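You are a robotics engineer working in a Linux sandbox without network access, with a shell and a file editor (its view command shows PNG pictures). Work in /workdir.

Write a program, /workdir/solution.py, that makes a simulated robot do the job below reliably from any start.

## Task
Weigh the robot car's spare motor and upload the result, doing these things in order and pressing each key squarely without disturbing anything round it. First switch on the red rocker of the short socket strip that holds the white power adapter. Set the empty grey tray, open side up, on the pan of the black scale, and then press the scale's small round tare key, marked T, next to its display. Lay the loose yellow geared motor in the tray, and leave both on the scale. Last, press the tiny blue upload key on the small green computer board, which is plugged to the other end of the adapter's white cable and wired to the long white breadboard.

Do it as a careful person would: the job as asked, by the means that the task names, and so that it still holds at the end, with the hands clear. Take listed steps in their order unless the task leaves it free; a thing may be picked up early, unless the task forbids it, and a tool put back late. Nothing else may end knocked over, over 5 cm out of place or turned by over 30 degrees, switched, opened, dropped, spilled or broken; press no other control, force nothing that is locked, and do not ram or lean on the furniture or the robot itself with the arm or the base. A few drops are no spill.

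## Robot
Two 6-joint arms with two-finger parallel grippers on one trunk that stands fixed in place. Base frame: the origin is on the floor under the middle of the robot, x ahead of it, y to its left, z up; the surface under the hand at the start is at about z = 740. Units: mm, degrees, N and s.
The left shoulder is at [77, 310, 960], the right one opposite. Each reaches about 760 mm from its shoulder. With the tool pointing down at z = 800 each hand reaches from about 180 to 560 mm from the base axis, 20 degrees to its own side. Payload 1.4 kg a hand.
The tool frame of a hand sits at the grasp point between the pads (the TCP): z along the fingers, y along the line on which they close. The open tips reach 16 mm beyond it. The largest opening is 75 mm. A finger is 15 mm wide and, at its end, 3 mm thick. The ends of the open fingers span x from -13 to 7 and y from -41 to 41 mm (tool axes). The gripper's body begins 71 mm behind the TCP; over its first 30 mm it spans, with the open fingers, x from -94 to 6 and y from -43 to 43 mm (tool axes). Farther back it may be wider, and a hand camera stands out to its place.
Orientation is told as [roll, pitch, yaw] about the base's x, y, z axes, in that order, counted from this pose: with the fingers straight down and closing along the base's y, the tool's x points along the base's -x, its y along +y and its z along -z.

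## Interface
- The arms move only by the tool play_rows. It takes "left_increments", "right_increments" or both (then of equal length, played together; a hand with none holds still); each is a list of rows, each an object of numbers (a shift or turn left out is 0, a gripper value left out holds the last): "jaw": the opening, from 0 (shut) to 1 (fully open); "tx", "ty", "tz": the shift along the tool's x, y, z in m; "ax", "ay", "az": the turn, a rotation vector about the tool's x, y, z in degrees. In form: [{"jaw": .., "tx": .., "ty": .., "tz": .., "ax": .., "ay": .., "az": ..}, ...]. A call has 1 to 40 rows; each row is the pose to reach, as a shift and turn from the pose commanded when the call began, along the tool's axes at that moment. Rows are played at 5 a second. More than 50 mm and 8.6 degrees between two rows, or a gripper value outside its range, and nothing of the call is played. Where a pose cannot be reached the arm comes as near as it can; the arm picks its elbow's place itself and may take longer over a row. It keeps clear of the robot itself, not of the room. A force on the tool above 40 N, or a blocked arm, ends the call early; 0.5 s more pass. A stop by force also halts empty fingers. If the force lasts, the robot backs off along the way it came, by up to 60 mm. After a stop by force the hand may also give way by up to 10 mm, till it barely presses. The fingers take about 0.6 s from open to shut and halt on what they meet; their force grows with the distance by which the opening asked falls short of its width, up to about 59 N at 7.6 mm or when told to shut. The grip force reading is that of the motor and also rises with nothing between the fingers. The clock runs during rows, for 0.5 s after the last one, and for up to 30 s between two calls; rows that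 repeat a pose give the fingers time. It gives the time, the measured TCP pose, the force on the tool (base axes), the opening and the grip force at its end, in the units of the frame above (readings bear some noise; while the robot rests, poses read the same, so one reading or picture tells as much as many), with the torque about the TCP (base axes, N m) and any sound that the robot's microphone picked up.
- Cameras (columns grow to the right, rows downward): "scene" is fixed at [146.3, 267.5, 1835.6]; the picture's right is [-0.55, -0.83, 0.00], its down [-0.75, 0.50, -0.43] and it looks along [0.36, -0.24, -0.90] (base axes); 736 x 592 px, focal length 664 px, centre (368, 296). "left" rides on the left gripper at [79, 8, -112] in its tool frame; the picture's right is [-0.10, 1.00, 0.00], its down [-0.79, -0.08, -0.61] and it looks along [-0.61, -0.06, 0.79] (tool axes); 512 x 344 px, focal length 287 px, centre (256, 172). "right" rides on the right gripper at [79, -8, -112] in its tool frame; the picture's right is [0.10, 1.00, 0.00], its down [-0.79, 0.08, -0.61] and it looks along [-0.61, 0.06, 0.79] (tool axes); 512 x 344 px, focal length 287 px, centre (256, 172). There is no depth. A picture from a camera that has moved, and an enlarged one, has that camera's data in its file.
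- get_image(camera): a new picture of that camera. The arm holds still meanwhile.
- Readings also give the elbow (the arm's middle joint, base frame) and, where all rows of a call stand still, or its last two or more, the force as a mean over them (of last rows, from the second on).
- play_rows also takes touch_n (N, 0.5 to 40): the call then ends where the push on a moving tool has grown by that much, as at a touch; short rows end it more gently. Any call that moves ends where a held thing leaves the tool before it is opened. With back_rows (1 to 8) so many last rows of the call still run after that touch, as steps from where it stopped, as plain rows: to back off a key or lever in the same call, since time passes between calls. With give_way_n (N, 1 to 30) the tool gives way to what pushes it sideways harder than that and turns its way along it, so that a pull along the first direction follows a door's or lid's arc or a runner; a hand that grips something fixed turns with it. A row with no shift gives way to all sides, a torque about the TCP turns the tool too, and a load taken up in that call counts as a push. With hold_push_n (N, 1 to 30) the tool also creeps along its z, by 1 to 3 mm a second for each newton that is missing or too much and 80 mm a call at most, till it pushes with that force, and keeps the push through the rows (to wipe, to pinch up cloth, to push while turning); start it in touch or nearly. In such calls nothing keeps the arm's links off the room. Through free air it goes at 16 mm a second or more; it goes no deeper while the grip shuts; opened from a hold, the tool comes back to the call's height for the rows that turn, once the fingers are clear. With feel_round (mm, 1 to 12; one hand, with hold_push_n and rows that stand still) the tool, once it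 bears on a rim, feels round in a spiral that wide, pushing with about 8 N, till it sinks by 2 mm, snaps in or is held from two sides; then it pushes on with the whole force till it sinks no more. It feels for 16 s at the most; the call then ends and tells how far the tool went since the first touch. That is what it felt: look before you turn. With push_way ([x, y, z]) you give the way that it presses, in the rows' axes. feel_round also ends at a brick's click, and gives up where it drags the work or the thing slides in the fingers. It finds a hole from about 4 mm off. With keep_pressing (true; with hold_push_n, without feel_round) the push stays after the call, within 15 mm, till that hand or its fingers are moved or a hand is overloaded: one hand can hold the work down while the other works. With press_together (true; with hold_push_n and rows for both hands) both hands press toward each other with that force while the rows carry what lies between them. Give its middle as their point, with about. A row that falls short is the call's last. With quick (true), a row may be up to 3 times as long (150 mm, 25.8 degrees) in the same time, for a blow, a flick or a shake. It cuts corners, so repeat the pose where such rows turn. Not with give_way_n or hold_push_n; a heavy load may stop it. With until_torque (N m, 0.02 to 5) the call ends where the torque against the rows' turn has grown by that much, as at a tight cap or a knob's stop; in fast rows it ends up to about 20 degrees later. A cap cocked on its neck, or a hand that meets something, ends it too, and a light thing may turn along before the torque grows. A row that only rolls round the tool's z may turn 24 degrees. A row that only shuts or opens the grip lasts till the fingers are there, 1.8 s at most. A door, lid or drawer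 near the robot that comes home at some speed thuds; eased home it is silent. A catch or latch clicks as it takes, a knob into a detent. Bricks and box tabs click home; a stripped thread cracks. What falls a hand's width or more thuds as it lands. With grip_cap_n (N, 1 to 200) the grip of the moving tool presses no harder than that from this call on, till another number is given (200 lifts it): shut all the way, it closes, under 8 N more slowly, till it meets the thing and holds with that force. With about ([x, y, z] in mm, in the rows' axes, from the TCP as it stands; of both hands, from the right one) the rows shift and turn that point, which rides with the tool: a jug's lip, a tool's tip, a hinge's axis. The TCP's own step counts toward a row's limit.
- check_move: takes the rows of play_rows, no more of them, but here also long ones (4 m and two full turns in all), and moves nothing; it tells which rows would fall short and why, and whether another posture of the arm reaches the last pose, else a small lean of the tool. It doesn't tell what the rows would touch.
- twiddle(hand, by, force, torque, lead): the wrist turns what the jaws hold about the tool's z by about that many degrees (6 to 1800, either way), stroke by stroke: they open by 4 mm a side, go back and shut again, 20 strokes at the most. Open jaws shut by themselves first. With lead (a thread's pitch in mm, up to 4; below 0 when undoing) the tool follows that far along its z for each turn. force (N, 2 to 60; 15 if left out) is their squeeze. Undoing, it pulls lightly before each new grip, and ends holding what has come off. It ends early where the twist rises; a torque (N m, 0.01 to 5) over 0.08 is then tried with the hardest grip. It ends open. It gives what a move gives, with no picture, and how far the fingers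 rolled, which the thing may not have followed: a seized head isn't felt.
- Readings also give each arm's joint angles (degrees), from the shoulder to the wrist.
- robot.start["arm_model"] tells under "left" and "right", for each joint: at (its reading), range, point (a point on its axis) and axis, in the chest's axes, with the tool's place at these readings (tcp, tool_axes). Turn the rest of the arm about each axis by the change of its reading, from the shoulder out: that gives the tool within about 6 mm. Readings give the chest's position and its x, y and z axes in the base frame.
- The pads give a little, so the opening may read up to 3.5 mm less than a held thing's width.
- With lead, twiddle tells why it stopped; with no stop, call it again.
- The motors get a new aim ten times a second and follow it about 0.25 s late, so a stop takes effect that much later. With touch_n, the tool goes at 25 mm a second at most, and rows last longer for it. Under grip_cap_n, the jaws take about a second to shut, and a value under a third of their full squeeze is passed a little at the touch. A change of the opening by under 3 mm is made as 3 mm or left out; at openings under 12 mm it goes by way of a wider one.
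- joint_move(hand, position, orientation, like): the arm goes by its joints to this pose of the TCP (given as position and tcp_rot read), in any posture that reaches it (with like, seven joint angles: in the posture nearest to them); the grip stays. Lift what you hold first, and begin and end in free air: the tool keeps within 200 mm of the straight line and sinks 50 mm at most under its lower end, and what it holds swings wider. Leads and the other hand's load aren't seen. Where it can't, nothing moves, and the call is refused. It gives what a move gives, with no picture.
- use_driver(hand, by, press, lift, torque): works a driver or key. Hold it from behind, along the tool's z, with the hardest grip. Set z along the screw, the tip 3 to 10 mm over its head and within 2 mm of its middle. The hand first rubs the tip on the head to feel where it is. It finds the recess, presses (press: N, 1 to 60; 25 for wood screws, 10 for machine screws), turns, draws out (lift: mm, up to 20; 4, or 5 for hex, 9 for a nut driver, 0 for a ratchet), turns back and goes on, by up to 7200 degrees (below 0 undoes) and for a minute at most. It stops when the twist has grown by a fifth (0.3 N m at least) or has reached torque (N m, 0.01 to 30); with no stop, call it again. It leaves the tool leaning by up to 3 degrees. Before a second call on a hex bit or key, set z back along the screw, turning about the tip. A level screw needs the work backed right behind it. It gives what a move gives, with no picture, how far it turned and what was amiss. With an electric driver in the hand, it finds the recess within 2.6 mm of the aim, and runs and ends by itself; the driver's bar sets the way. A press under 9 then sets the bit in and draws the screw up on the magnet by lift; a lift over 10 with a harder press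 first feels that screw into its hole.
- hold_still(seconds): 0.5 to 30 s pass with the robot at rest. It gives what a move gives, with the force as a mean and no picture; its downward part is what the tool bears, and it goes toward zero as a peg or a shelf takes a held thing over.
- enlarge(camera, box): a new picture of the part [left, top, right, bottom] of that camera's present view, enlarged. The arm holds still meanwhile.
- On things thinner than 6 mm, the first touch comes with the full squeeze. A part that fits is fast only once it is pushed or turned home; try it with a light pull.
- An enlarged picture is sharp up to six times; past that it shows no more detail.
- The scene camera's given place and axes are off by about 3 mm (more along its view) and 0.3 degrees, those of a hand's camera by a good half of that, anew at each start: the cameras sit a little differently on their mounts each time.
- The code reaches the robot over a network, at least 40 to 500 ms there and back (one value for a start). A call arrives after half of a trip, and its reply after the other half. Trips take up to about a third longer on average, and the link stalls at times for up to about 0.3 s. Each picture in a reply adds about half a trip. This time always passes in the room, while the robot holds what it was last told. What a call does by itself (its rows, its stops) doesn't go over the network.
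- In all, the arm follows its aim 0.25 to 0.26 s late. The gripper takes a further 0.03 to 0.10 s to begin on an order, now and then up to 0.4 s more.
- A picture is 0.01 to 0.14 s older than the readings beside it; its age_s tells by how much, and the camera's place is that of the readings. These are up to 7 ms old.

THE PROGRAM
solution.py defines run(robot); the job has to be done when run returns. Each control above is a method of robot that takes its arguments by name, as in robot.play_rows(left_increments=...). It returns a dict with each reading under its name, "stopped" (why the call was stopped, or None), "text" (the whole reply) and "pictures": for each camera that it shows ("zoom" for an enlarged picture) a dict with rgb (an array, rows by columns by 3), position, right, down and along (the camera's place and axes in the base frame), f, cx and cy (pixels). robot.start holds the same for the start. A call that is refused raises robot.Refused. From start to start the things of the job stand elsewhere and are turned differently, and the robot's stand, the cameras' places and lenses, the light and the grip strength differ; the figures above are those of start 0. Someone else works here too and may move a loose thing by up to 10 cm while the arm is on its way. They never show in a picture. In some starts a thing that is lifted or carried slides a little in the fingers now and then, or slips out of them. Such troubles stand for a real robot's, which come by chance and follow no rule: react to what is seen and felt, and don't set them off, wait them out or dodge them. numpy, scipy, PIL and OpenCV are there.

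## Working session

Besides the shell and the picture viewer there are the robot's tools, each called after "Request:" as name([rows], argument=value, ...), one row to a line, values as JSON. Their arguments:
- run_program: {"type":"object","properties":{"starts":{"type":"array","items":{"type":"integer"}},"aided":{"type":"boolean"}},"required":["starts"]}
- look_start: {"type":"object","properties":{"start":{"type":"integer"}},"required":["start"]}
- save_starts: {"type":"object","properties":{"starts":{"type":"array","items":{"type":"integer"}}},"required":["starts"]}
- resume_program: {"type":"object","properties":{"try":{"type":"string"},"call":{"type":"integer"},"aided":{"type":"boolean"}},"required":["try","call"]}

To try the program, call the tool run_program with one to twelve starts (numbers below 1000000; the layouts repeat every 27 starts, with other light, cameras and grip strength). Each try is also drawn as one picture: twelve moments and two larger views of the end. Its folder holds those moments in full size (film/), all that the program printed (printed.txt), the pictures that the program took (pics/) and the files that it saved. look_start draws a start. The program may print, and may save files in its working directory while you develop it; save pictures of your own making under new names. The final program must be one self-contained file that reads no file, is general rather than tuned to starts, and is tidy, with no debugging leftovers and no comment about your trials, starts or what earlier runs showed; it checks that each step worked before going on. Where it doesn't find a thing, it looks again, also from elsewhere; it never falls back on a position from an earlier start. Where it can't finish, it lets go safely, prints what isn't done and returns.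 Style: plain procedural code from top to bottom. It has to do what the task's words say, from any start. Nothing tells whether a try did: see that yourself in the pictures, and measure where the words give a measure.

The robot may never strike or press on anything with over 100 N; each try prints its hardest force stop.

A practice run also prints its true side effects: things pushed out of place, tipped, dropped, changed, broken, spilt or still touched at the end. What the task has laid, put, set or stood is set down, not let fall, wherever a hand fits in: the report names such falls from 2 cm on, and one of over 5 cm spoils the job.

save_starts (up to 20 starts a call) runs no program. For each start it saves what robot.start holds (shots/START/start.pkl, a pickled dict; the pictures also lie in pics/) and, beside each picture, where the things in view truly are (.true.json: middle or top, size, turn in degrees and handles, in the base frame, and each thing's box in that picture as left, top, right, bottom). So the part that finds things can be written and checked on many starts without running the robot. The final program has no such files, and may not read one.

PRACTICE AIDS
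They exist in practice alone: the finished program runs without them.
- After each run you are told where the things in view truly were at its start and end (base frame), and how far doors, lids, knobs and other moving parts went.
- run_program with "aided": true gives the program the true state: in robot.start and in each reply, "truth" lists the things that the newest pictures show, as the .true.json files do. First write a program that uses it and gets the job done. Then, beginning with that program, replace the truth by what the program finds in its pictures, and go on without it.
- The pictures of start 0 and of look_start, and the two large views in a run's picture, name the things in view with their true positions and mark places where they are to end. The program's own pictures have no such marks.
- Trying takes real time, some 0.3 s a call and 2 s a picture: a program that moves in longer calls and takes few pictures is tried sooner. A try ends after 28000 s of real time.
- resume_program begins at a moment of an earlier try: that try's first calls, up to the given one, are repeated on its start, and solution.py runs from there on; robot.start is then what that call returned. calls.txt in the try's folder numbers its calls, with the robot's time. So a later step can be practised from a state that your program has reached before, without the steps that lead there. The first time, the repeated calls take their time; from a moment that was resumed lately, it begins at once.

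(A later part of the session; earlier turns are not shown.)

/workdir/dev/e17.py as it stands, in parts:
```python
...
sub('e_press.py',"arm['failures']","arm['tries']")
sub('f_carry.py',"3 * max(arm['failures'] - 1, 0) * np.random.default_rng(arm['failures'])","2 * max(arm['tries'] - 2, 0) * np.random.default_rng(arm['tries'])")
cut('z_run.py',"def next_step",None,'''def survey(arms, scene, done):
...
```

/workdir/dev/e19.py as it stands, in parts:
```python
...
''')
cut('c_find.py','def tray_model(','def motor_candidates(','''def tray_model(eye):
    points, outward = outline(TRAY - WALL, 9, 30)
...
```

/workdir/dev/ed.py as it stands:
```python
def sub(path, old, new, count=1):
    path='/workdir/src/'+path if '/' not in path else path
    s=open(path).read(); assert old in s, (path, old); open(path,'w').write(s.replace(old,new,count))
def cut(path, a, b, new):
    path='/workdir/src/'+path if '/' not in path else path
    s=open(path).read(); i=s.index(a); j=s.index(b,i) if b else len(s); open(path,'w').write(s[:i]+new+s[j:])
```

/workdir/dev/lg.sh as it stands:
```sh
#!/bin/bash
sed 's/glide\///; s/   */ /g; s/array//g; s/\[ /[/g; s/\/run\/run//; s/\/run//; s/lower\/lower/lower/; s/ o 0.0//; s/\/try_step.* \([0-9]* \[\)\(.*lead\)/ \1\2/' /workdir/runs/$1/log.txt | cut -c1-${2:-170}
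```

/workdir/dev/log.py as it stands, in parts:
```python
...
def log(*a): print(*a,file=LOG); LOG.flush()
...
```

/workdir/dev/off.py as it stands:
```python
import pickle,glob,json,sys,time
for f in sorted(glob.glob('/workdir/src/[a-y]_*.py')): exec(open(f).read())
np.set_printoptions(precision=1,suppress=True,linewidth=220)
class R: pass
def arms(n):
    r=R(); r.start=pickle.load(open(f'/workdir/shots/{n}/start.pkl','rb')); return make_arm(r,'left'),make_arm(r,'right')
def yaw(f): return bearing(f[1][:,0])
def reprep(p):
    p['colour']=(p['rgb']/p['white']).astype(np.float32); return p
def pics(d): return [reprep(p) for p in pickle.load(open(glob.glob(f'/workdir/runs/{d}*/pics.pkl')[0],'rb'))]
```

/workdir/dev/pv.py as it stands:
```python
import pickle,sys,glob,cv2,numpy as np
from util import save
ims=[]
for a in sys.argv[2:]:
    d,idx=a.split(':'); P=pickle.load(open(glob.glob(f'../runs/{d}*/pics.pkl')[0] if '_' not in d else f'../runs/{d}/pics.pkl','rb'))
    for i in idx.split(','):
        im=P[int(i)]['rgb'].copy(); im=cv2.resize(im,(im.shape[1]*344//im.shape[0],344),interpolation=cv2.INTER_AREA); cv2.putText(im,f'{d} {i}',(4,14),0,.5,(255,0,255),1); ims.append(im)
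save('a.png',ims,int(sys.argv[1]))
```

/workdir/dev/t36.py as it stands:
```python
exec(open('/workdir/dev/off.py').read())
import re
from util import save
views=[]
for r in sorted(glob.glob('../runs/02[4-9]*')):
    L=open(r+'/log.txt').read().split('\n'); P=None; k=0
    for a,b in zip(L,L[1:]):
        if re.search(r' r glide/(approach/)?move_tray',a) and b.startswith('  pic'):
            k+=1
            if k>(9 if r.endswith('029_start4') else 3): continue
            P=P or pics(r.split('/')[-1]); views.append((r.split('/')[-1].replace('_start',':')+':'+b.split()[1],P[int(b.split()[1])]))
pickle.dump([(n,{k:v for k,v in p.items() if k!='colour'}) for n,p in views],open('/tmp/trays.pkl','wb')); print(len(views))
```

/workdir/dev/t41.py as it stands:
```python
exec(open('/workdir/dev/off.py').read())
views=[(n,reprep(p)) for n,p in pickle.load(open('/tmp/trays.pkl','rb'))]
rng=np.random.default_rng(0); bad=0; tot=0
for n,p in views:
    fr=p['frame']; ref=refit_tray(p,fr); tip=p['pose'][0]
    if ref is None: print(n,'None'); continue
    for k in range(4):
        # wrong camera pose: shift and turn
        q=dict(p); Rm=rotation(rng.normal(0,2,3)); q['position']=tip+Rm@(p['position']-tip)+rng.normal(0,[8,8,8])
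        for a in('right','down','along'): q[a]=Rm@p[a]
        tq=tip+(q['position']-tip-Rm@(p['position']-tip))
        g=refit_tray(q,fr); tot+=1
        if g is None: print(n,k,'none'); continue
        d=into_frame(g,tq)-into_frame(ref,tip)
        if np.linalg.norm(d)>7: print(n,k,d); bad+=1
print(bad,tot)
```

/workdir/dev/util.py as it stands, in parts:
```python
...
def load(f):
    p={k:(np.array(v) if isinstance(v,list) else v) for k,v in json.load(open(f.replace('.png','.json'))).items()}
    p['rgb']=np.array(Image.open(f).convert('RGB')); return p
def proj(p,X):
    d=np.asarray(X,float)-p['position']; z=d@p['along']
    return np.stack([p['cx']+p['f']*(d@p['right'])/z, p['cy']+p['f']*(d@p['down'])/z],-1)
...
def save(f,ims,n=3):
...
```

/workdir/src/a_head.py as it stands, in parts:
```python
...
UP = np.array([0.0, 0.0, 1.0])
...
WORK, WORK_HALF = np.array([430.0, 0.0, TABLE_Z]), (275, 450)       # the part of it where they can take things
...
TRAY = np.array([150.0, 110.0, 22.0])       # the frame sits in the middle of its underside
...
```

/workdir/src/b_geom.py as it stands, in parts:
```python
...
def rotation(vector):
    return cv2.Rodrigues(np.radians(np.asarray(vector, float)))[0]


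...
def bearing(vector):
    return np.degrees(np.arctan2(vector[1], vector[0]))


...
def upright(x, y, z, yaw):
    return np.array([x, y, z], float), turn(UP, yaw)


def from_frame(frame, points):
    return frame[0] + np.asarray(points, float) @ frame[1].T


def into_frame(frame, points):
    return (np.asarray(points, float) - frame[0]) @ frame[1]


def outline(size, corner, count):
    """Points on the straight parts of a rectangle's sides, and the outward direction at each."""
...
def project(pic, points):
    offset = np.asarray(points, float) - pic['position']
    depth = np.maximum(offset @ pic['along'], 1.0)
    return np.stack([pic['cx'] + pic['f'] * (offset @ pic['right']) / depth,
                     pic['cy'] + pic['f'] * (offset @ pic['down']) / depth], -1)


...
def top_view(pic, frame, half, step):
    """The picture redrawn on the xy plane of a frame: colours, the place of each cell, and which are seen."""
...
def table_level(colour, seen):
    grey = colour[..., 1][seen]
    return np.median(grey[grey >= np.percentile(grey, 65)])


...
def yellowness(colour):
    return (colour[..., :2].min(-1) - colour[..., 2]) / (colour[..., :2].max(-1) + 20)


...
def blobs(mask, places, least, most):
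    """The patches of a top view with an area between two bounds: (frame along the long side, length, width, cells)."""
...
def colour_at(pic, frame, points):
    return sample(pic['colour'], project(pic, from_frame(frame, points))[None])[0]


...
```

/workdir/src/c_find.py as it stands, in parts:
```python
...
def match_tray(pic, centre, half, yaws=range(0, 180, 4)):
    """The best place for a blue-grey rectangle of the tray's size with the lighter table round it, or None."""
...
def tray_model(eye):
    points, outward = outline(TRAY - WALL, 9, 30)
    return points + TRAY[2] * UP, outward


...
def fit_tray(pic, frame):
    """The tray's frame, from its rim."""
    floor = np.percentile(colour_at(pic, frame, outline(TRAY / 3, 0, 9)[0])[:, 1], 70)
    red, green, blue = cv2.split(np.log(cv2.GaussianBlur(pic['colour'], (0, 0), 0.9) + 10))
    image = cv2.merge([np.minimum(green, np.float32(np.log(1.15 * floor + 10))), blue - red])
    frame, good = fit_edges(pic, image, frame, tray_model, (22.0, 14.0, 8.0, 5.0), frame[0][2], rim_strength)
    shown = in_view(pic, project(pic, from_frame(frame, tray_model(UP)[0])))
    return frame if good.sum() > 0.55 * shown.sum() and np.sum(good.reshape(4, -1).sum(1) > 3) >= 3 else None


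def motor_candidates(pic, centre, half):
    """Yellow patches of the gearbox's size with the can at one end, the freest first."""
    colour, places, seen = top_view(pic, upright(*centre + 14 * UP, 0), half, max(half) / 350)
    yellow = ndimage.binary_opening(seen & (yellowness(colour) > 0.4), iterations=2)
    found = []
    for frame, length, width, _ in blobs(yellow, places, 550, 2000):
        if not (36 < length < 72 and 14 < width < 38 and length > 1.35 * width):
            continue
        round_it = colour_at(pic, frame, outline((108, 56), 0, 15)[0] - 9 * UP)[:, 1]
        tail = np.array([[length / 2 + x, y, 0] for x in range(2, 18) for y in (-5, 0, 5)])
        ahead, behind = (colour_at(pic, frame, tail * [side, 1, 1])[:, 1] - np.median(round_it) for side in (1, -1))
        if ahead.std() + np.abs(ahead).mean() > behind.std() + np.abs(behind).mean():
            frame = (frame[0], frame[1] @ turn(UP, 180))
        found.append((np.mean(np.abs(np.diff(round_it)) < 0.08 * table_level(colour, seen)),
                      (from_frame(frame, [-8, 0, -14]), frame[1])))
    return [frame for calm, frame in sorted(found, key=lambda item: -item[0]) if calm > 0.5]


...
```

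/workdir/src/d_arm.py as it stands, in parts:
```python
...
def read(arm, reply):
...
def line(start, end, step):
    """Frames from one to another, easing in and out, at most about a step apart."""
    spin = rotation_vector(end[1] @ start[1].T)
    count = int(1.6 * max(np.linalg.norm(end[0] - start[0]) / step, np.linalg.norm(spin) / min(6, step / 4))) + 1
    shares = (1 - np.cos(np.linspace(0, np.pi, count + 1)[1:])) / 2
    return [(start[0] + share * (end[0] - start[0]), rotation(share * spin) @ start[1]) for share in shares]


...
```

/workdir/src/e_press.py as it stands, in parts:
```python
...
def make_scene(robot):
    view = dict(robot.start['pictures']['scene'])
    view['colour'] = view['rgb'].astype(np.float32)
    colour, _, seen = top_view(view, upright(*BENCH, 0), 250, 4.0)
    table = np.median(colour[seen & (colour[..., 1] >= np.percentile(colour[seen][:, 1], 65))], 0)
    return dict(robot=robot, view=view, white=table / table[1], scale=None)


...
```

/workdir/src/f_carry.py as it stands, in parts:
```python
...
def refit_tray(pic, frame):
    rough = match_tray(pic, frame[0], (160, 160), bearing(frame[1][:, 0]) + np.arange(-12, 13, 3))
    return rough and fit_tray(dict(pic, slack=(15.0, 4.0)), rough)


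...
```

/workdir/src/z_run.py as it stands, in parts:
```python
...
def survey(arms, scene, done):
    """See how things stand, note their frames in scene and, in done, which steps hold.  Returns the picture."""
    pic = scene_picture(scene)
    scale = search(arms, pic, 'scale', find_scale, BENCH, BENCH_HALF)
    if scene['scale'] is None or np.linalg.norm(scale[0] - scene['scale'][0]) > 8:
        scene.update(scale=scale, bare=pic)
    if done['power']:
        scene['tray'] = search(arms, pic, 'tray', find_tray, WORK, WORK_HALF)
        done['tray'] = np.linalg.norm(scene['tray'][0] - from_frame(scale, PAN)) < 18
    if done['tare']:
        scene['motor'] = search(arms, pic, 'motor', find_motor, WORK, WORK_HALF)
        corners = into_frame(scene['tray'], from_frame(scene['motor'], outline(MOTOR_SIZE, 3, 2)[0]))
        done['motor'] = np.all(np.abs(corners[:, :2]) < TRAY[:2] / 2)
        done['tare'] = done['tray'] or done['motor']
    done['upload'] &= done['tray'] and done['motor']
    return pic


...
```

```bash
cd /workdir/dev && ./lg.sh 029_start4 200 | grep -n "STEP\|FOUND motor\|scenepic\|TROUBLE\|  pic\|sight" | tail -60 | cut -c1-110 | tr '\n' '|'; echo; ./lg.sh 029_start0 200 | grep -n "STEP\|FOUND motor\|scenepic\|TROUBLE\|  pic\|sight" | tail -50 | cut -c1-80 | tr '\n' '|'
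```

```text
320: sight 6.5 error [-0.6 -0.6 3.4 -2. -1.7 2.8] tip rel [-18.4 2.5 63.2]|323: sight 0.8 error [-0.9 -0.4 2.6 -2.3 -2.7 2.9] tip rel [-13.5 1.8 57.5]|341:TROUBLE Trouble('dev drop')|344: scenepic 64|347: scenepic 65|348: FOUND motor [469.7 -133. 760. ] 178|349:STEP motor|354: sight 8.0 error [-1.1 0.6 5. -1.9 -1.6 3.7] tip rel [-18.2 0.6 63.6]|357: sight 1.3 error [-1. 0.3 3.8 -2.2 -2.5 3.6] tip rel [-12.1 -0.8 57.9]|391: scenepic 70|394: scenepic 71|395: FOUND motor [498.4 -52.6 760. ] -1|396:STEP motor|401: sight None error [4.8 -1. -0.2 -1.7 -0.5 3.4] tip rel [-15.7 0.6 67.3]|404: sight None error [4.8 -1. -0.2 -1.7 -0.5 3.4] tip rel [-38. -0.2 89.2]|407: sight None error [4.8 -1. -0.2 -1.7 -0.5 3.4] tip rel [-63.5 0.9 114.2]|408:TROUBLE Trouble('the right hand camera does not find a thing where it was seen')|411: scenepic 75|414: scenepic 76|415: FOUND motor [498.5 -52.7 760. ] -1|416:STEP motor|421: sight None error [4.8 -1. -0.2 -1.7 -0.5 3.4] tip rel [-16.7 -1.7 62.8]|424: sight None error [4.8 -1. -0.2 -1.7 -0.5 3.4] tip rel [-38.8 1.1 89.1]|427: sight None error [4.8 -1. -0.2 -1.7 -0.5 3.4] tip rel [-63.4 0.5 116.5]|428:TROUBLE Trouble('the right hand camera does not find a thing where it was seen')|431: scenepic 80|434: scenepic 81|435: FOUND motor [498.4 -52.8 760. ] -1|436:STEP motor|441: sight None error [4.8 -1. -0.2 -1.7 -0.5 3.4] tip rel [-15.1 -0.2 66.2]|444: sight None error [4.8 -1. -0.2 -1.7 -0.5 3.4] tip rel [-39.1 0.2 89. ]|447: sight None error [4.8 -1. -0.2 -1.7 -0.5 3.4] tip rel [-63.7 -0.5 116.1]|448:TROUBLE Trouble('the right hand camera does not find a thing where it was seen')|451: scenepic 85|454: scenepic 86|455: FOUND motor [498.5 -52.7 760. ] -1|456:STEP motor|461: sight None error [4.8 -1. -0.2 -1.7 -0.5 3.4] tip rel [-15.3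 1.1 66.9]|464: sight None error [4.8 -1. -0.2 -1.7 -0.5 3.4] tip rel [-39.9 1.1 88.8]|467: sight None error [4.8 -1. -0.2 -1.7 -0.5 3.4] tip rel [-64.1 -1.1 114.3]|468:TROUBLE Trouble('the right hand camera does not find a thing where it was seen')|471: scenepic 90|474: scenepic 91|475: FOUND motor [498.5 -52.6 760. ] -1|476:STEP motor|481: sight None error [4.8 -1. -0.2 -1.7 -0.5 3.4] tip rel [-15. -0.1 66.6]|484: sight None error [4.8 -1. -0.2 -1.7 -0.5 3.4] tip rel [-38.8 0.9 89.3]|487: sight None error [4.8 -1. -0.2 -1.7 -0.5 3.4] tip rel [-64.5 0.9 114.2]|488:TROUBLE Trouble('the right hand camera does not find a thing where it was seen')|491: scenepic 95|494: scenepic 96|495: FOUND motor [498.5 -52.8 760. ] -1|496:STEP motor|501: sight None error [4.8 -1. -0.2 -1.7 -0.5 3.4] tip rel [-16.7 12.1 60.8]|504: sight None error [4.8 -1. -0.2 -1.7 -0.5 3.4] tip rel [-43.1 15.8 83.4]|507: sight None error [4.8 -1. -0.2 -1.7 -0.5 3.4] tip rel [-63.8 23.9 110.8]|508:TROUBLE Trouble('the right hand camera does not find a thing where it was seen')|511: scenepic 100|514: scenepic 101|515: FOUND motor [498.5 -52.9 760. ] -1|
41: scenepic 7|44:STEP tray|51:53.3 r approach/sight_scale 6 [516.9 -151.1 837.5] lead [-0.18 1.02 -0.43 0.5|53: sight 8.6 error [-8. -1.7 -2.8 -2.6 1. -6.1] tip rel [-28.2 2.5 76.6]|54:56.1 r approach/sight_scale 2 [514.4 -150.3 831.7] lead [-0.22 -0.73 -0.09 0.|56: sight 1.5 error [-8.8 -2.4 -3.8 -2.8 1.5 -6.1] tip rel [-23.6 4.3 72.6]|62: sight 8.5 error [-6.5 -10.5 -4.2 -2.8 2.4 -6. ] tip rel [65.7 -64.5 116.8]|65: sight 0.7 error [-6.1 -10.2 -4.7 -2.8 2.5 -5.9] tip rel [62.9 -58.5 114.9]|68: sight 2.3 error [-5.6 -11.5 -2.9 -3.5 1.1 -6.1] tip rel [56.9 10.4 57.3]|85:TROUBLE Trouble('dev drop')|89: scenepic 15|92:STEP tray|94:100.8 r approach/sight_scale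 6 [515.7 -153.1 834.8] lead [-0.05 0.82 -0.49 0.|96: sight 1.2 error [-8.3 -1.5 -3.1 -2.6 1.5 -6.1] tip rel [-20.8 3.1 77.4]|135: scenepic 19|138:STEP tare|142: sight 5.3 error [-8.7 -5.7 -6.2 -1.1 2.3 -6.3] tip rel [53.2 -0.7 66.4]|146: sight 0.4 error [-9. -5.8 -6.5 -0.4 2.4 -6.1] tip rel [61.6 8.7 28.5]|166: scenepic 23|167: scenepic 24|170: FOUND motor [368.8 -170.1 740. ] 73|171:STEP motor|176: sight None error [-8.3 -1.5 -3.1 -2.6 1.5 -6.1] tip rel [-3.4 -9.3 56.1]|179: sight None error [-8.3 -1.5 -3.1 -2.6 1.5 -6.1] tip rel [-9. -23.6 86.2]|182: sight None error [-8.3 -1.5 -3.1 -2.6 1.5 -6.1] tip rel [-10.5 -39.5 119.4]|183:TROUBLE Trouble('the right hand camera does not find a thing where it was se|186: scenepic 28|189: FOUND motor [381.5 -224.7 740. ] 79|190:STEP motor|195: sight 7.6 error [-6.7 -4.4 3.8 -2.7 1. -4. ] tip rel [-1.4 -13.4 61.6]|198: sight 1.9 error [-7.2 -4.8 2. -2. 1.1 -4.9] tip rel [-4.1 -11.9 52.8]|216:TROUBLE Trouble('dev drop')|219: scenepic 32|222: scenepic 33|223: FOUND motor [460.9 -120.6 760. ] 115|224:STEP motor|229: sight None error [-8.3 -1.5 -3.1 -2.6 1.5 -6.1] tip rel [4.6 -9.1 53.4]|232: sight None error [-8.3 -1.5 -3.1 -2.6 1.5 -6.1] tip rel [9.4 -22.8 85.2]|235: sight 4.8 error [-5.1 -2.8 0.3 -2.4 2.8 -3.6] tip rel [19.4 -38.2 121.9]|277: scenepic 39|280: scenepic 40|281: FOUND motor [511.2 -53. 760. ] 135|282:STEP upload|283: scenepic 41|284: scenepic 42|289: sight 9.1 error [-8.5 3.1 -10.9 2.8 3. -5.4] tip rel [19.8 12.6 73.1]|293: sight 4.1 error [-8.4 -1. -11.3 3.9 2.3 -5.5] tip rel [20.2 7.7 45.6]|314: scenepic 46|317: scenepic 47|318: FOUND motor [511.1 -53.6 760. ] 132|
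```

```bash
cd /workdir/dev && cat > t42.py <<'EOF'
exec(open('/workdir/dev/off.py').read())
from util import save
views=[(n,reprep(p)) for n,p in pickle.load(open('/tmp/trays.pkl','rb'))]
rng=np.random.default_rng(0); ims=[]
for n,p in views:
    fr=p['frame']; ref=refit_tray(p,fr); tip=p['pose'][0]
    if ref is None: continue
    for k in range(4):
        q=dict(p); w=rng.normal(0,2,3); Rm=rotation(w); s=rng.normal(0,[8,8,8]); q['position']=tip+Rm@(p['position']-tip)+s
        for a in('right','down','along'): q[a]=Rm@p[a]
        tq=tip+s
        g=refit_tray(q,fr)
        if g is not None and np.linalg.norm(into_frame(g,tq)-into_frame(ref,tip))<7: continue
        rough=match_tray(q, fr[0], (160, 160), bearing(fr[1][:, 0]) + np.arange(-12, 13, 3))
        print(n,k,w,s,rough is not None,g is not None)
        im=p['rgb'].copy()
        for f,c in ((rough,(255,0,0)),(g,(0,255,0))):
            if f is not None:
                for u in project(q,from_frame(f,tray_model(0)[0])): cv2.circle(im,(int((u[0]-.5)*16),int((u[1]-.5)*16)),14,c,-1,cv2.LINE_AA,4)
        ims.append(im[:250])
save('b.png',ims[:12],3)
EOF
python3 t42.py; python3 pv.py 3 029_start4:71,72,73 029_start0:33,34,35
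```

```text
024:28:11 1 [-2.8  0.5 -1.1] [-8.2 -8.3  2.1] True False
024:28:11 3 [-4.7  2.5  0.7] [3.4 3.  3.1] True True
026:10:13 2 [ 1.5  2.7 -2.2] [-4.8  7.5  5.8] True False
026:10:13 3 [ 0.5  2.3 -2.2] [-11.8  -6.9   1. ] True False
026:15:12 0 [ 2.5  0.6 -0. ] [ 3.5  5.8 -5.7] True False
026:15:12 2 [ 3.9  3.8 -3.4] [-1.1  2.7 -6.1] True False
026:5:12 0 [-2.3 -2.7 -0.5] [18.2  2.2  6.1] True True
027:19:13 0 [ 1.4  0.4 -1. ] [-1.2 -9.7 -7.7] True False
027:19:13 3 [-0.4  1.3 -0.6] [  9.    6.1 -12.6] True False
029:4:14 1 [-1.6  2.3  1.3] [ -0.4  -3.7 -14. ] True False
029:4:16 0 [1.3 3.2 3.2] [  2.5   3.  -15.5] True False
```

View /workdir/dev/b.png

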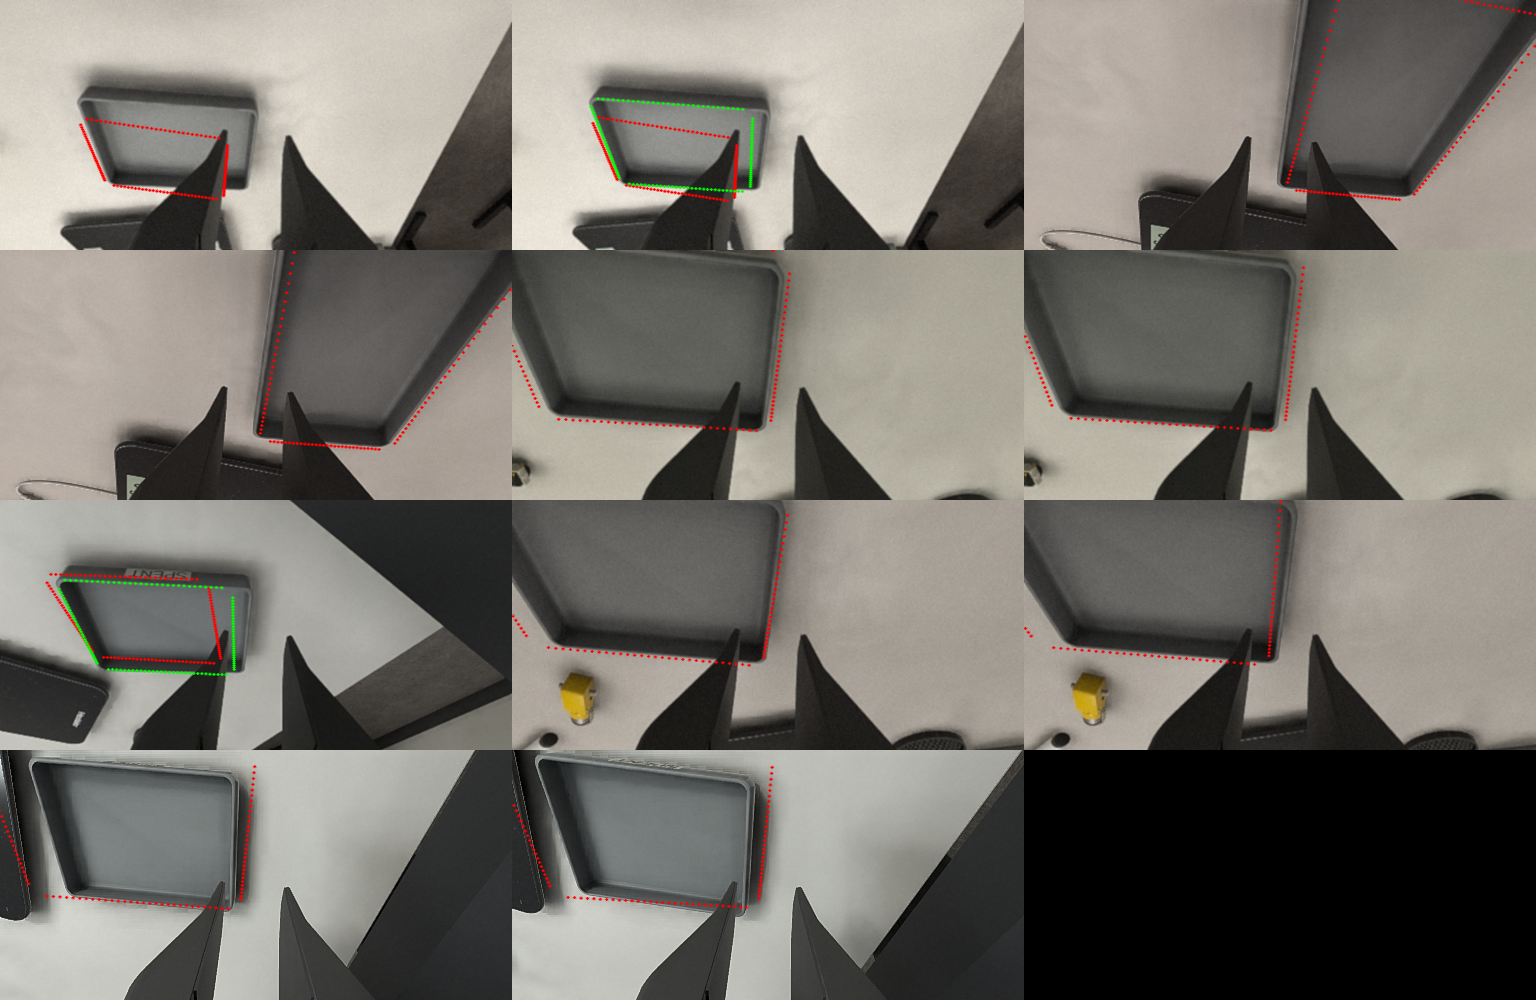

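View /workdir/dev/a.png

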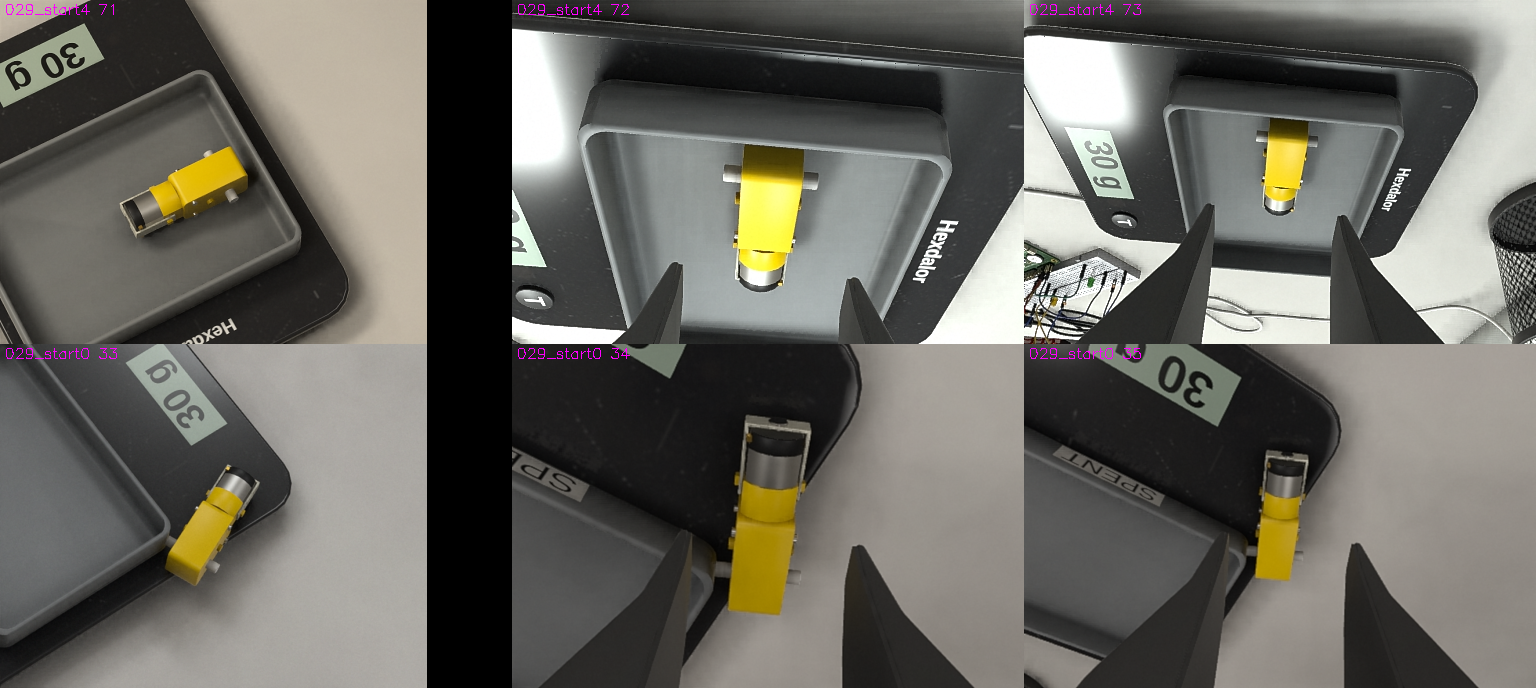

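```bash
cd /workdir/dev && cat > t43.py <<'EOF'
exec(open('/workdir/dev/off.py').read())
import re,os
# dataset of motor views: (name, pic, centre, half, true yaw or None)
data=[]
for r in sorted(glob.glob('../runs/02[4-9]*')):
    L=open(r+'/log.txt').read().split('\n'); P=pics(r.split('/')[-1]); n=r.split('/')[-1].replace('_start',':'); seen=0
    for a,b in zip(L,L[1:]):
        if a.startswith('  scenepic') and 'FOUND motor' in b:
            i=int(a.split()[1]); p=P[i]
            if p['centre'] is not None and seen<4: data.append((n+':%d'%i,p,p['centre'],(80,80))); seen+=1
    k=0
    for i,p in enumerate(P):
        if p['cam']!='scene' and 'frame' in p and abs(p['opening']-40)<2 and k<10: data.append((n+':%d'%i,p,p['frame'][0],(70,70))); k+=1
pickle.dump([(n,{k:v for k,v in p.items() if k!='colour'},c,h) for n,p,c,h in data],open('/tmp/motors.pkl','wb')); print(len(data))
EOF
python3 t43.py; cat t8.py | head -40; cat > t44.py <<'EOF'
exec(open('/workdir/dev/off.py').read())
from util import save
data=[(n,reprep(p),c,h) for n,p,c,h in pickle.load(open('/tmp/motors.pkl','rb'))]
def cues(pic,centre,half):
    colour, places, seen = top_view(pic, upright(*centre + 14 * UP, 0), half, max(half) / 350)
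    yellow = ndimage.binary_opening(seen & (yellowness(colour) > 0.4), iterations=2)
    for frame, length, width, _ in blobs(yellow, places, 550, 2000):
        if not (36 < length < 72 and 14 < width < 38 and length > 1.35 * width): print('size',length,width); continue
        round_it = colour_at(pic, frame, outline((108, 56), 0, 15)[0] - 9 * UP)[:, 1]
        calm=np.mean(np.abs(np.diff(round_it)) < 0.08 * table_level(colour, seen))
        tail = np.array([[length / 2 + x, y, 0] for x in range(2, 18) for y in (-5, 0, 5)])
        a,b = (colour_at(pic, frame, tail * [side, 1, 1])[:, 1] - np.median(round_it) for side in (1, -1))
        old=(a.std() + np.abs(a).mean(), b.std() + np.abs(b).mean())
        new=[]
        for side in (1,-1):
            tail = np.array([[side*(length / 2 + x), y, 0] for x in range(2, 18) for y in (-20,-4, 0, 4,20)])
            g=np.log(colour_at(pic,frame,tail)[:,1]+10).reshape(-1,5)
            new.append(np.abs(g[:,1:4,None]-g[:,None,[0,4]]).min(2).mean())
        yield frame,np.log(old[0]/old[1]),np.log(new[0]/new[1]),calm
ims=[]
for n,p,c,h in data:
    for fr,o,w,calm in cues(p,c,h):
        if o*w<0 or abs(w)<0.7 or calm<=0.55:
            print(len(ims),n,'old %.2f new %.2f calm %.2f'%(o,w,calm))
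            u=project(p,from_frame(fr,[[0,0,0],[np.sign(w)*40,0,0]])).astype(int); im=p['rgb'].copy(); cv2.line(im,tuple(u[0]),tuple(u[1]),(255,0,0),1)
            im=cv2.resize(im,(256,172),interpolation=cv2.INTER_AREA); cv2.putText(im,str(len(ims)),(4,14),0,.5,(255,0,255),1); ims.append(im)
save('a.png',ims[:30],6)
EOF
python3 t44.py
```

```text
exec(open('/workdir/dev/off.py').read()); exec(open('/workdir/src/z_run.py').read())
for n in map(int,sys.argv[1:]):
    r=R(); r.start=pickle.load(open(f'../shots/{n}/start.pkl','rb')); scene=make_scene(r); p=dict(scene['view'],white=scene['white'],slack=(.1,.1),owner=scene); reprep(p)
    T={t['name']:t for c in ('scene','right','left') for t in json.load(open(f'../shots/{n}/pics/000_{c}.true.json'))['things']}
    s=fit_scale(p,BENCH,BENCH_HALF)
    if s is None: print(n,'no scale'); continue
    off=(from_frame(s,TARE_KEY)-T['kitchen scale tare button']['centre'])[:2] if 'kitchen scale tare button' in T else 0
    scene.update(scale=s,bare=p); tr=find_tray(scene,p,WORK,WORK_HALF); m=motor_candidates(p,WORK,WORK_HALF)
    e=lambda f,k,a,per:'%s %d'%(((f[0]-T[k]['centre'])[:2]-off).round(),wrap(yaw(f)-T[k]['yaw']-a,per)) if k in T else '?'
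    b=[c for c in board_candidates(p,BENCH,BENCH_HALF) if off_scale(s,c).any()]
    bi=[i for i,c in enumerate(b) if np.linalg.norm((c-from_frame(s,[161,-137,0]))[:2])<55]
    print(n,'tray',tr and e(tr,'grey recycling tray',0,180),'motor',len(m),m and e(m[0],'geared motor',90,360),'board',bi[:1])Traceback (most recent call last):
  File "/workdir/dev/t43.py", line 9, in <module>
    i=int(a.split()[1]); p=P[i]
                           ~^^^
IndexError: list index out of range
Traceback (most recent call last):
  File "/workdir/dev/t44.py", line 3, in <module>
    data=[(n,reprep(p),c,h) for n,p,c,h in pickle.load(open('/tmp/motors.pkl','rb'))]
                                                       ~~~~^^^^^^^^^^^^^^^^^^^^^^^^
FileNotFoundError: [Errno 2] No such file or directory: '/tmp/motors.pkl'
```

View /workdir/dev/a.png

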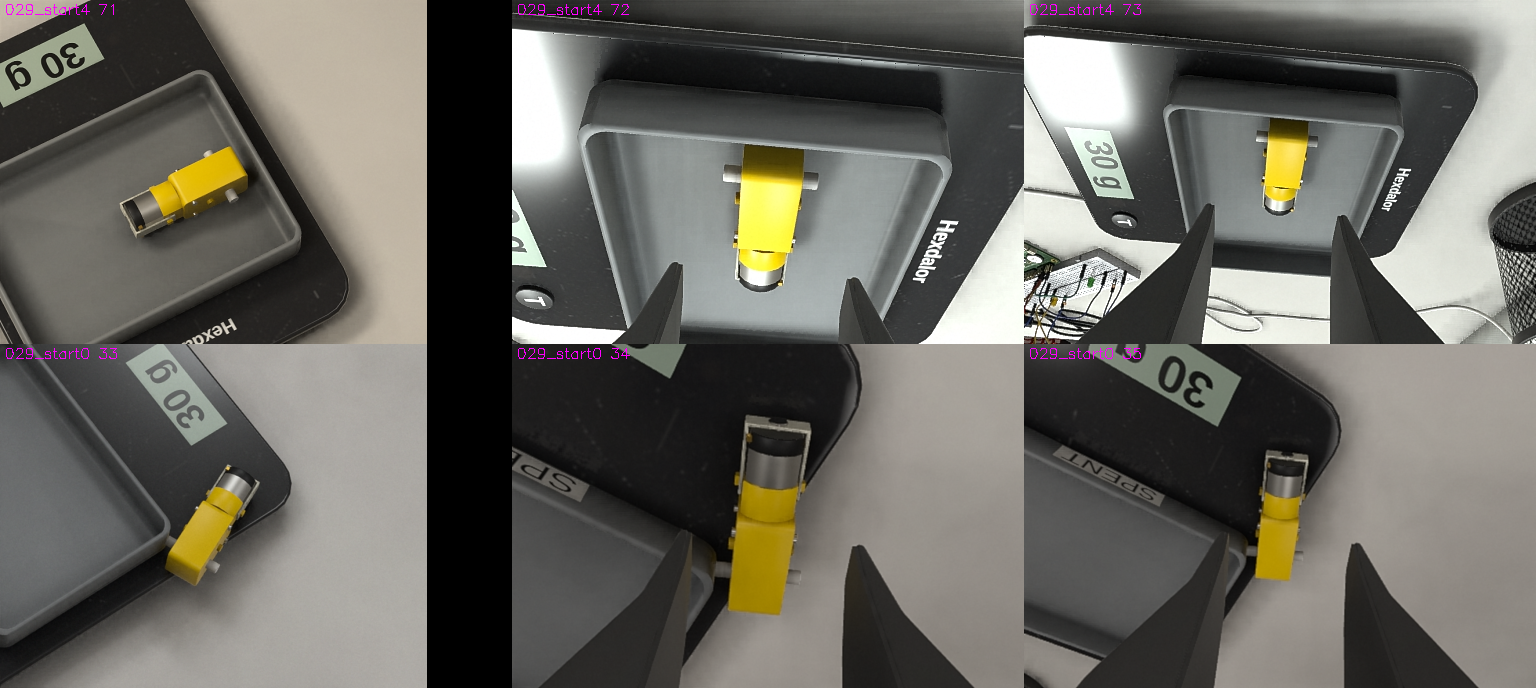

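```bash
cd /workdir/dev && sed -i "s#glob.glob(f'/workdir/runs/{d}\*/pics.pkl')\[0\]#sorted(glob.glob(f'/workdir/runs/{d}*'))[0]+'/pics.pkl'#" off.py && tail -1 off.py && python3 t36.py && python3 t43.py && python3 t44.py
```

```text
def pics(d): return [reprep(p) for p in pickle.load(open(sorted(glob.glob(f'/workdir/runs/{d}*'))[0]+'/pics.pkl','rb'))]
67
123
0 024:16:20 old -0.40 new 0.09 calm 0.93
size 33.59999389648439 22.599993896484392
1 025:14:28 old -0.95 new -0.54 calm 0.76
2 025:14:35 old -0.89 new -0.51 calm 0.76
3 026:5:23 old 0.95 new 0.63 calm 0.75
4 026:5:24 old 0.96 new 0.61 calm 0.73
5 027:17:22 old -0.51 new -0.27 calm 0.88
6 027:17:23 old -0.64 new -0.37 calm 0.86
7 027:21:23 old -0.53 new -0.38 calm 0.88
8 027:21:24 old -0.61 new -0.51 calm 0.88
9 027:23:29 old 0.46 new 0.13 calm 0.90
10 027:23:30 old 0.54 new 0.15 calm 0.92
11 029:0:33 old -1.07 new -0.22 calm 0.71
12 029:0:40 old -0.74 new -0.02 calm 0.59
13 029:0:47 old -1.03 new -0.07 calm 0.58
14 029:0:26 old -1.17 new -0.51 calm 0.85
15 029:0:34 old 0.22 new -1.13 calm 0.81
16 029:0:35 old 0.08 new -0.36 calm 0.81
17 029:4:71 old 0.05 new -1.24 calm 0.85
18 029:4:76 old 0.06 new -1.39 calm 0.83
19 029:4:81 old 0.07 new -1.30 calm 0.83
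20 029:4:61 old -0.29 new 0.11 calm 0.83
21 029:4:62 old -0.30 new 0.05 calm 0.81
22 029:4:66 old -0.92 new -0.67 calm 0.69
23 029:8:35 old -1.64 new 0.16 calm 0.83
24 029:8:36 old -0.65 new -0.45 calm 0.58
25 029:8:37 old -0.54 new -0.54 calm 0.54
```

View /workdir/dev/a.png

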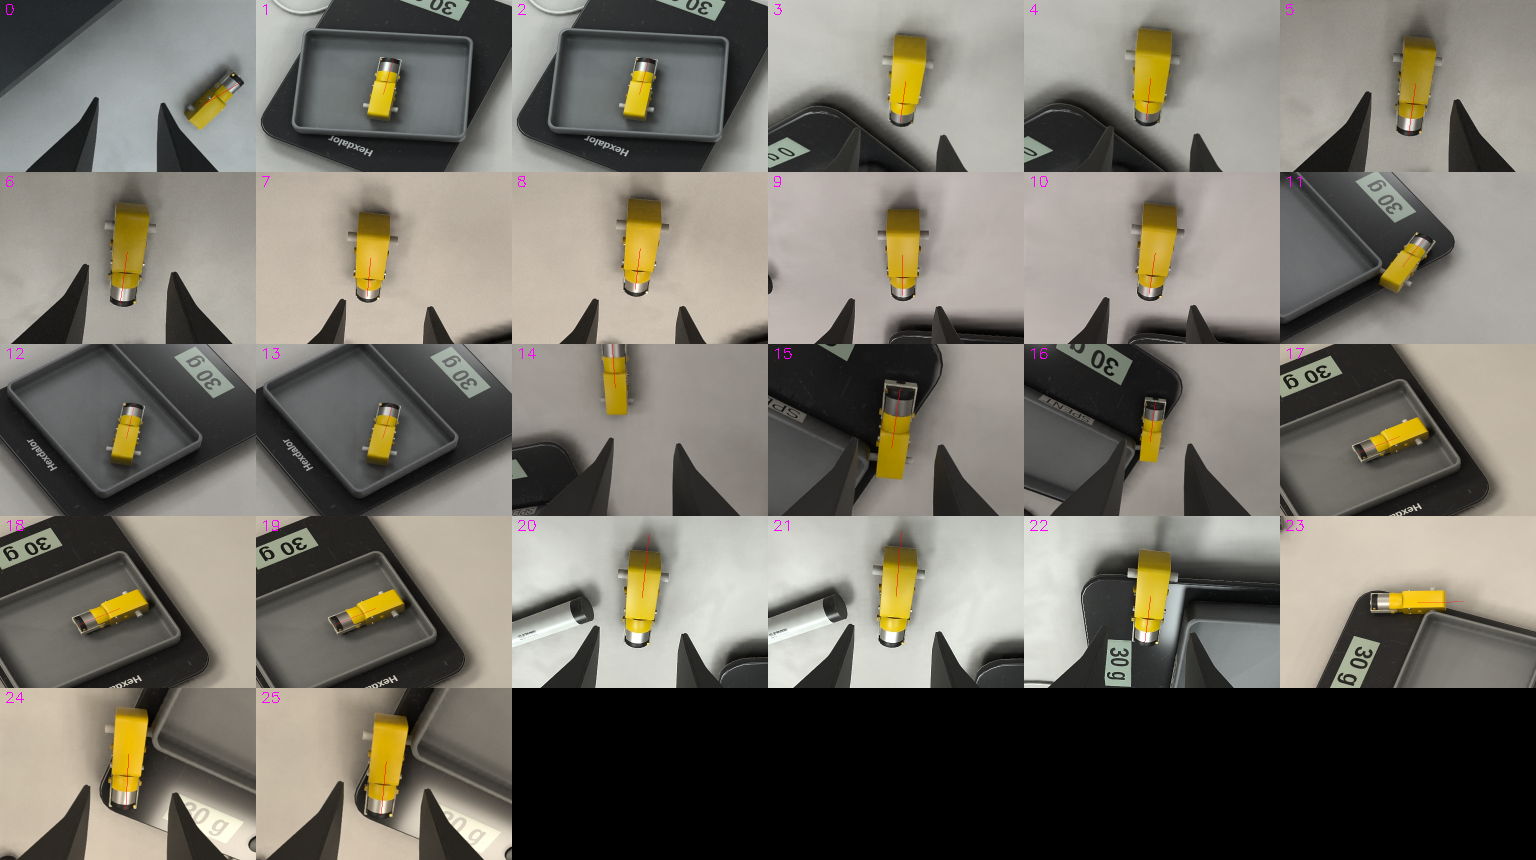

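```bash
cd /workdir/dev && cat > t45.py <<'EOF'
exec(open('/workdir/dev/off.py').read())
from util import save
data=[(n,reprep(p),c,h) for n,p,c,h in pickle.load(open('/tmp/motors.pkl','rb'))]
for n in range(40):
    r=R(); r.start=pickle.load(open(f'../shots/{n}/start.pkl','rb')); scene=make_scene(r); p=reprep(dict(scene['view'],white=scene['white'],slack=(.1,.1)))
    m=motor_candidates(p,WORK,WORK_HALF); data.append(('s%d'%n,p,m[0][0],(70,70)))
def detail(pic,frame,x):
    grey=np.log(top_view(pic,(from_frame(frame,[x,0,0]),frame[1]),(8,13),1.0)[0][...,1]+10)
    return np.linalg.svd(np.reshape(np.gradient(grey),(2,-1)),compute_uv=False)[1]
def cues(pic,centre,half):
    colour, places, seen = top_view(pic, upright(*centre + 14 * UP, 0), half, max(half) / 350)
    yellow = ndimage.binary_opening(seen & (yellowness(colour) > 0.4), iterations=2)
    for frame, length, width, _ in blobs(yellow, places, 550, 2000):
        if not (36 < length < 72 and 14 < width < 38 and length > 1.35 * width): continue
        round_it = colour_at(pic, frame, outline((108, 56), 0, 15)[0] - 9 * UP)[:, 1]
        tail = np.array([[length / 2 + x, y, 0] for x in range(2, 18) for y in (-5, 0, 5)])
        a,b = (colour_at(pic, frame, tail * [side, 1, 1])[:, 1] - np.median(round_it) for side in (1, -1))
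        old=(a.std() + np.abs(a).mean(), b.std() + np.abs(b).mean())
        new=[detail(pic,frame,s*(length/2+11)) for s in (1,-1)]
        yield frame,np.log(old[0]/old[1]),np.log(new[0]/new[1])
for n,p,c,h in data:
    for fr,o,w in cues(p,c,h):
        if o*w<0 or abs(w)<0.8: print(n,'old %.2f new %.2f'%(o,w),end=' | ')
EOF
python3 t45.py
```

```text
Traceback (most recent call last):
  File "/workdir/dev/t45.py", line 6, in <module>
    m=motor_candidates(p,WORK,WORK_HALF); data.append(('s%d'%n,p,m[0][0],(70,70)))
                                                                 ~^^^
IndexError: list index out of range
```

```bash
cd /workdir/dev && sed -i "s/m=motor_candidates(p,WORK,WORK_HALF); data.append((\(.*\)))$/m=motor_candidates(p,WORK,WORK_HALF)\n    if m: data.append((\1))\n    else: print('no motor',n)/" t45.py && python3 t45.py
```

```text
no motor 16
no motor 26
024:16:20 old -0.40 new 1.95 | 026:7:20 old -1.01 new -0.01 | 026:7:21 old -0.76 new 1.15 | 026:7:22 old -0.54 new 1.07 | 029:0:25 old 0.73 new 0.45 | 029:0:34 old 0.22 new -2.78 | 029:0:35 old 0.08 new -2.88 | 029:4:71 old 0.05 new -1.67 | 029:4:76 old 0.06 new -1.62 | 029:4:81 old 0.07 new -1.68 | s9 old 0.01 new 0.62 | 
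```

```bash
cd /workdir/dev && cat > e20.py <<'EOF'
from ed import *
sub('c_find.py','''        tail = np.array([[length / 2 + x, y, 0] for x in range(2, 18) for y in (-5, 0, 5)])
        ahead, behind = (colour_at(pic, frame, tail * [side, 1, 1])[:, 1] - np.median(round_it) for side in (1, -1))
        if ahead.std() + np.abs(ahead).mean() > behind.std() + np.abs(behind).mean():
''','''        ahead, behind = (detail(pic, frame, side * (length / 2 + 11)) for side in (1, -1))
        if ahead > behind:
''')
sub('c_find.py','''def motor_candidates(''','''def detail(pic, frame, x):
    """How much the picture changes in its calmest direction, round a point on a frame's x axis."""
    grey = top_view(pic, (from_frame(frame, [x, 0, 0]), frame[1]), (8, 13), 1.0)[0][..., 1]
    return np.linalg.svd(np.reshape(np.gradient(np.log(grey + 10)), (2, -1)), compute_uv=False)[1]


def motor_candidates(''')
sub('c_find.py','''    """The tray's frame, from its rim."""''','''    """The share of the tray's rim that is found where it should be seen, and the tray's frame."""''')
sub('c_find.py','''    return frame if good.sum() > 0.55 * shown.sum() and np.sum(good.reshape(4, -1).sum(1) > 3) >= 3 else None
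''','''    enough = np.sum(good.reshape(4, -1).sum(1) > 3) >= 3
    return good.sum() / max(shown.sum(), 1) if enough else 0.0, frame
''')
sub('f_carry.py','''    return rough and fit_tray(dict(pic, slack=(15.0, 4.0)), rough)
''','''    fits = [fit_tray(dict(pic, slack=(15.0, 4.0)), start) for start in (rough, frame) if start is not None]
    share, frame = max(fits, key=lambda fit: fit[0])
    return frame if share > 0.62 else None
''')
sub('z_run.py','np.all(np.abs(corners[:, :2]) < TRAY[:2] / 2)','np.all(np.abs(corners[:, :2]) < TRAY[:2] / 2 + 3)')
EOF
python3 e20.py && python3 t41.py && python3 t8.py $(seq 0 39) | awk '{printf "%s | ", $0}'
```

```text
024:1:10 2 none
024:28:11 0 [-0.9 16.  15.2]
025:14:13 0 none
025:14:13 1 [-0.1 -7.  -3.1]
026:15:12 1 none
026:5:12 1 [24.  -1.1 11.9]
026:7:11 3 [  1.1 -21.3 -21.2]
027:19:13 0 none
027:22:13 1 [ -0.6 -20.6  -4.4]
027:23:13 0 none
028:24:40 None
028:24:41 None
028:24:42 None
029:0:13 1 none
029:0:13 3 none
029:4:13 None
029:4:14 0 none
5 252
0 tray [-2.  0.] 0 motor 1 [1. 0.] 0 board [0] | 1 tray [-1.  2.] 1 motor 1 [-1.  0.] 1 board [0] | 2 tray [-3.  1.] -2 motor 1 [ 1. -2.] -7 board [0] | 3 tray [-3. -0.] -2 motor 1 [-1.  0.] 2 board [0] | 4 tray [-1.  0.] 0 motor 1 [-0.  1.] 0 board [0] | 5 tray [-3.  2.] 0 motor 1 [-1. -1.] 0 board [0] | 6 tray [-2.  1.] -2 motor 1 [-1.  0.] 3 board [0] | 7 tray [-4.  2.] 1 motor 1 [-0. -2.] 1 board [0] | 8 tray [-1. -0.] 1 motor 1 [ 1. -1.] 2 board [0] | 9 tray [-1.  1.] -2 motor 1 [-2.  2.] -3 board [0] | 10 tray [-2.  2.] -2 motor 1 [-0.  1.] 0 board [0] | 11 tray [-1.  1.] 0 motor 1 [ 1. -0.] 0 board [0] | 12 tray [-5.  2.] 1 motor 1 [-1. -1.] 0 board [0] | 13 tray [1. 2.] 0 motor 1 [-0.  1.] -1 board [0] | 14 tray [-1.  3.] -1 motor 1 [-1. -1.] 1 board [0] | 15 tray [-4. -0.]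 0 motor 1 [-1. -2.] 2 board [0] | 16 tray [ 1. -1.] -1 motor 0 [] board [0] | 17 tray [-1.  1.] 1 motor 1 [-0.  0.] 11 board [0] | 18 tray [-0.  2.] 1 motor 1 [-1.  1.] 0 board [0] | 19 tray [-2.  2.] -1 motor 1 [-0.  0.] 0 board [0] | 20 tray [-2.  2.] 1 motor 1 [-0. -2.] -5 board [0] | 21 tray [ 1. -0.] -1 motor 1 [1. 2.] 1 board [0] | 22 tray [-3.  4.] -1 motor 1 [-1. -0.] -5 board [0] | 23 tray [-2.  0.] 1 motor 1 [-1. -0.] -1 board [0] | 24 tray [1. 2.] 0 motor 1 [ 3. -1.] -1 board [0] | 25 tray [-2.  1.] 2 motor 1 [0. 1.] 2 board [0] | 26 tray [-2.  1.] -2 motor 0 [] board [0] | 27 tray [-2.  0.] 0 motor 1 [-1. -1.] 2 board [0] | 28 tray [-4.  0.] 1 motor 1 [-1. -0.] 3 board [0] | 29 tray [-2.  4.] 2 motor 1 [ 1. -1.] -1 board [0] | 30 tray [-3. -1.] -2 motor 1 [-1. -2.] 0 board [0] | 31 tray [-5. -1.] 0 motor 1 [0. 1.] -1 board [0] | 32 tray [-1.  0.] 0 motor 1 [-0. -2.] -6 board [0] | 33 tray [ 1. -1.] 2 motor 1 [-0.  0.] 3 board [0] | 34 tray [3. 3.] 1 motor 1 [ 1. -1.] 0 board [0] | 35 tray [-2.  1.] 1 motor 1 [ 1. -1.] 7 board [1] | 36 tray [-2.  2.] 2 motor 1 [1. 1.] 1 board [0] | 37 tray [-2.  1.] -2 motor 1 [1. 0.] -1 board [0] | 38 tray [-2.  2.] 0 motor 1 [ 2. -2.] -4 board [0] | 39 tray [-4.  1.] 1 motor 1 [ 0. -1.] 0 board [0] | 
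```

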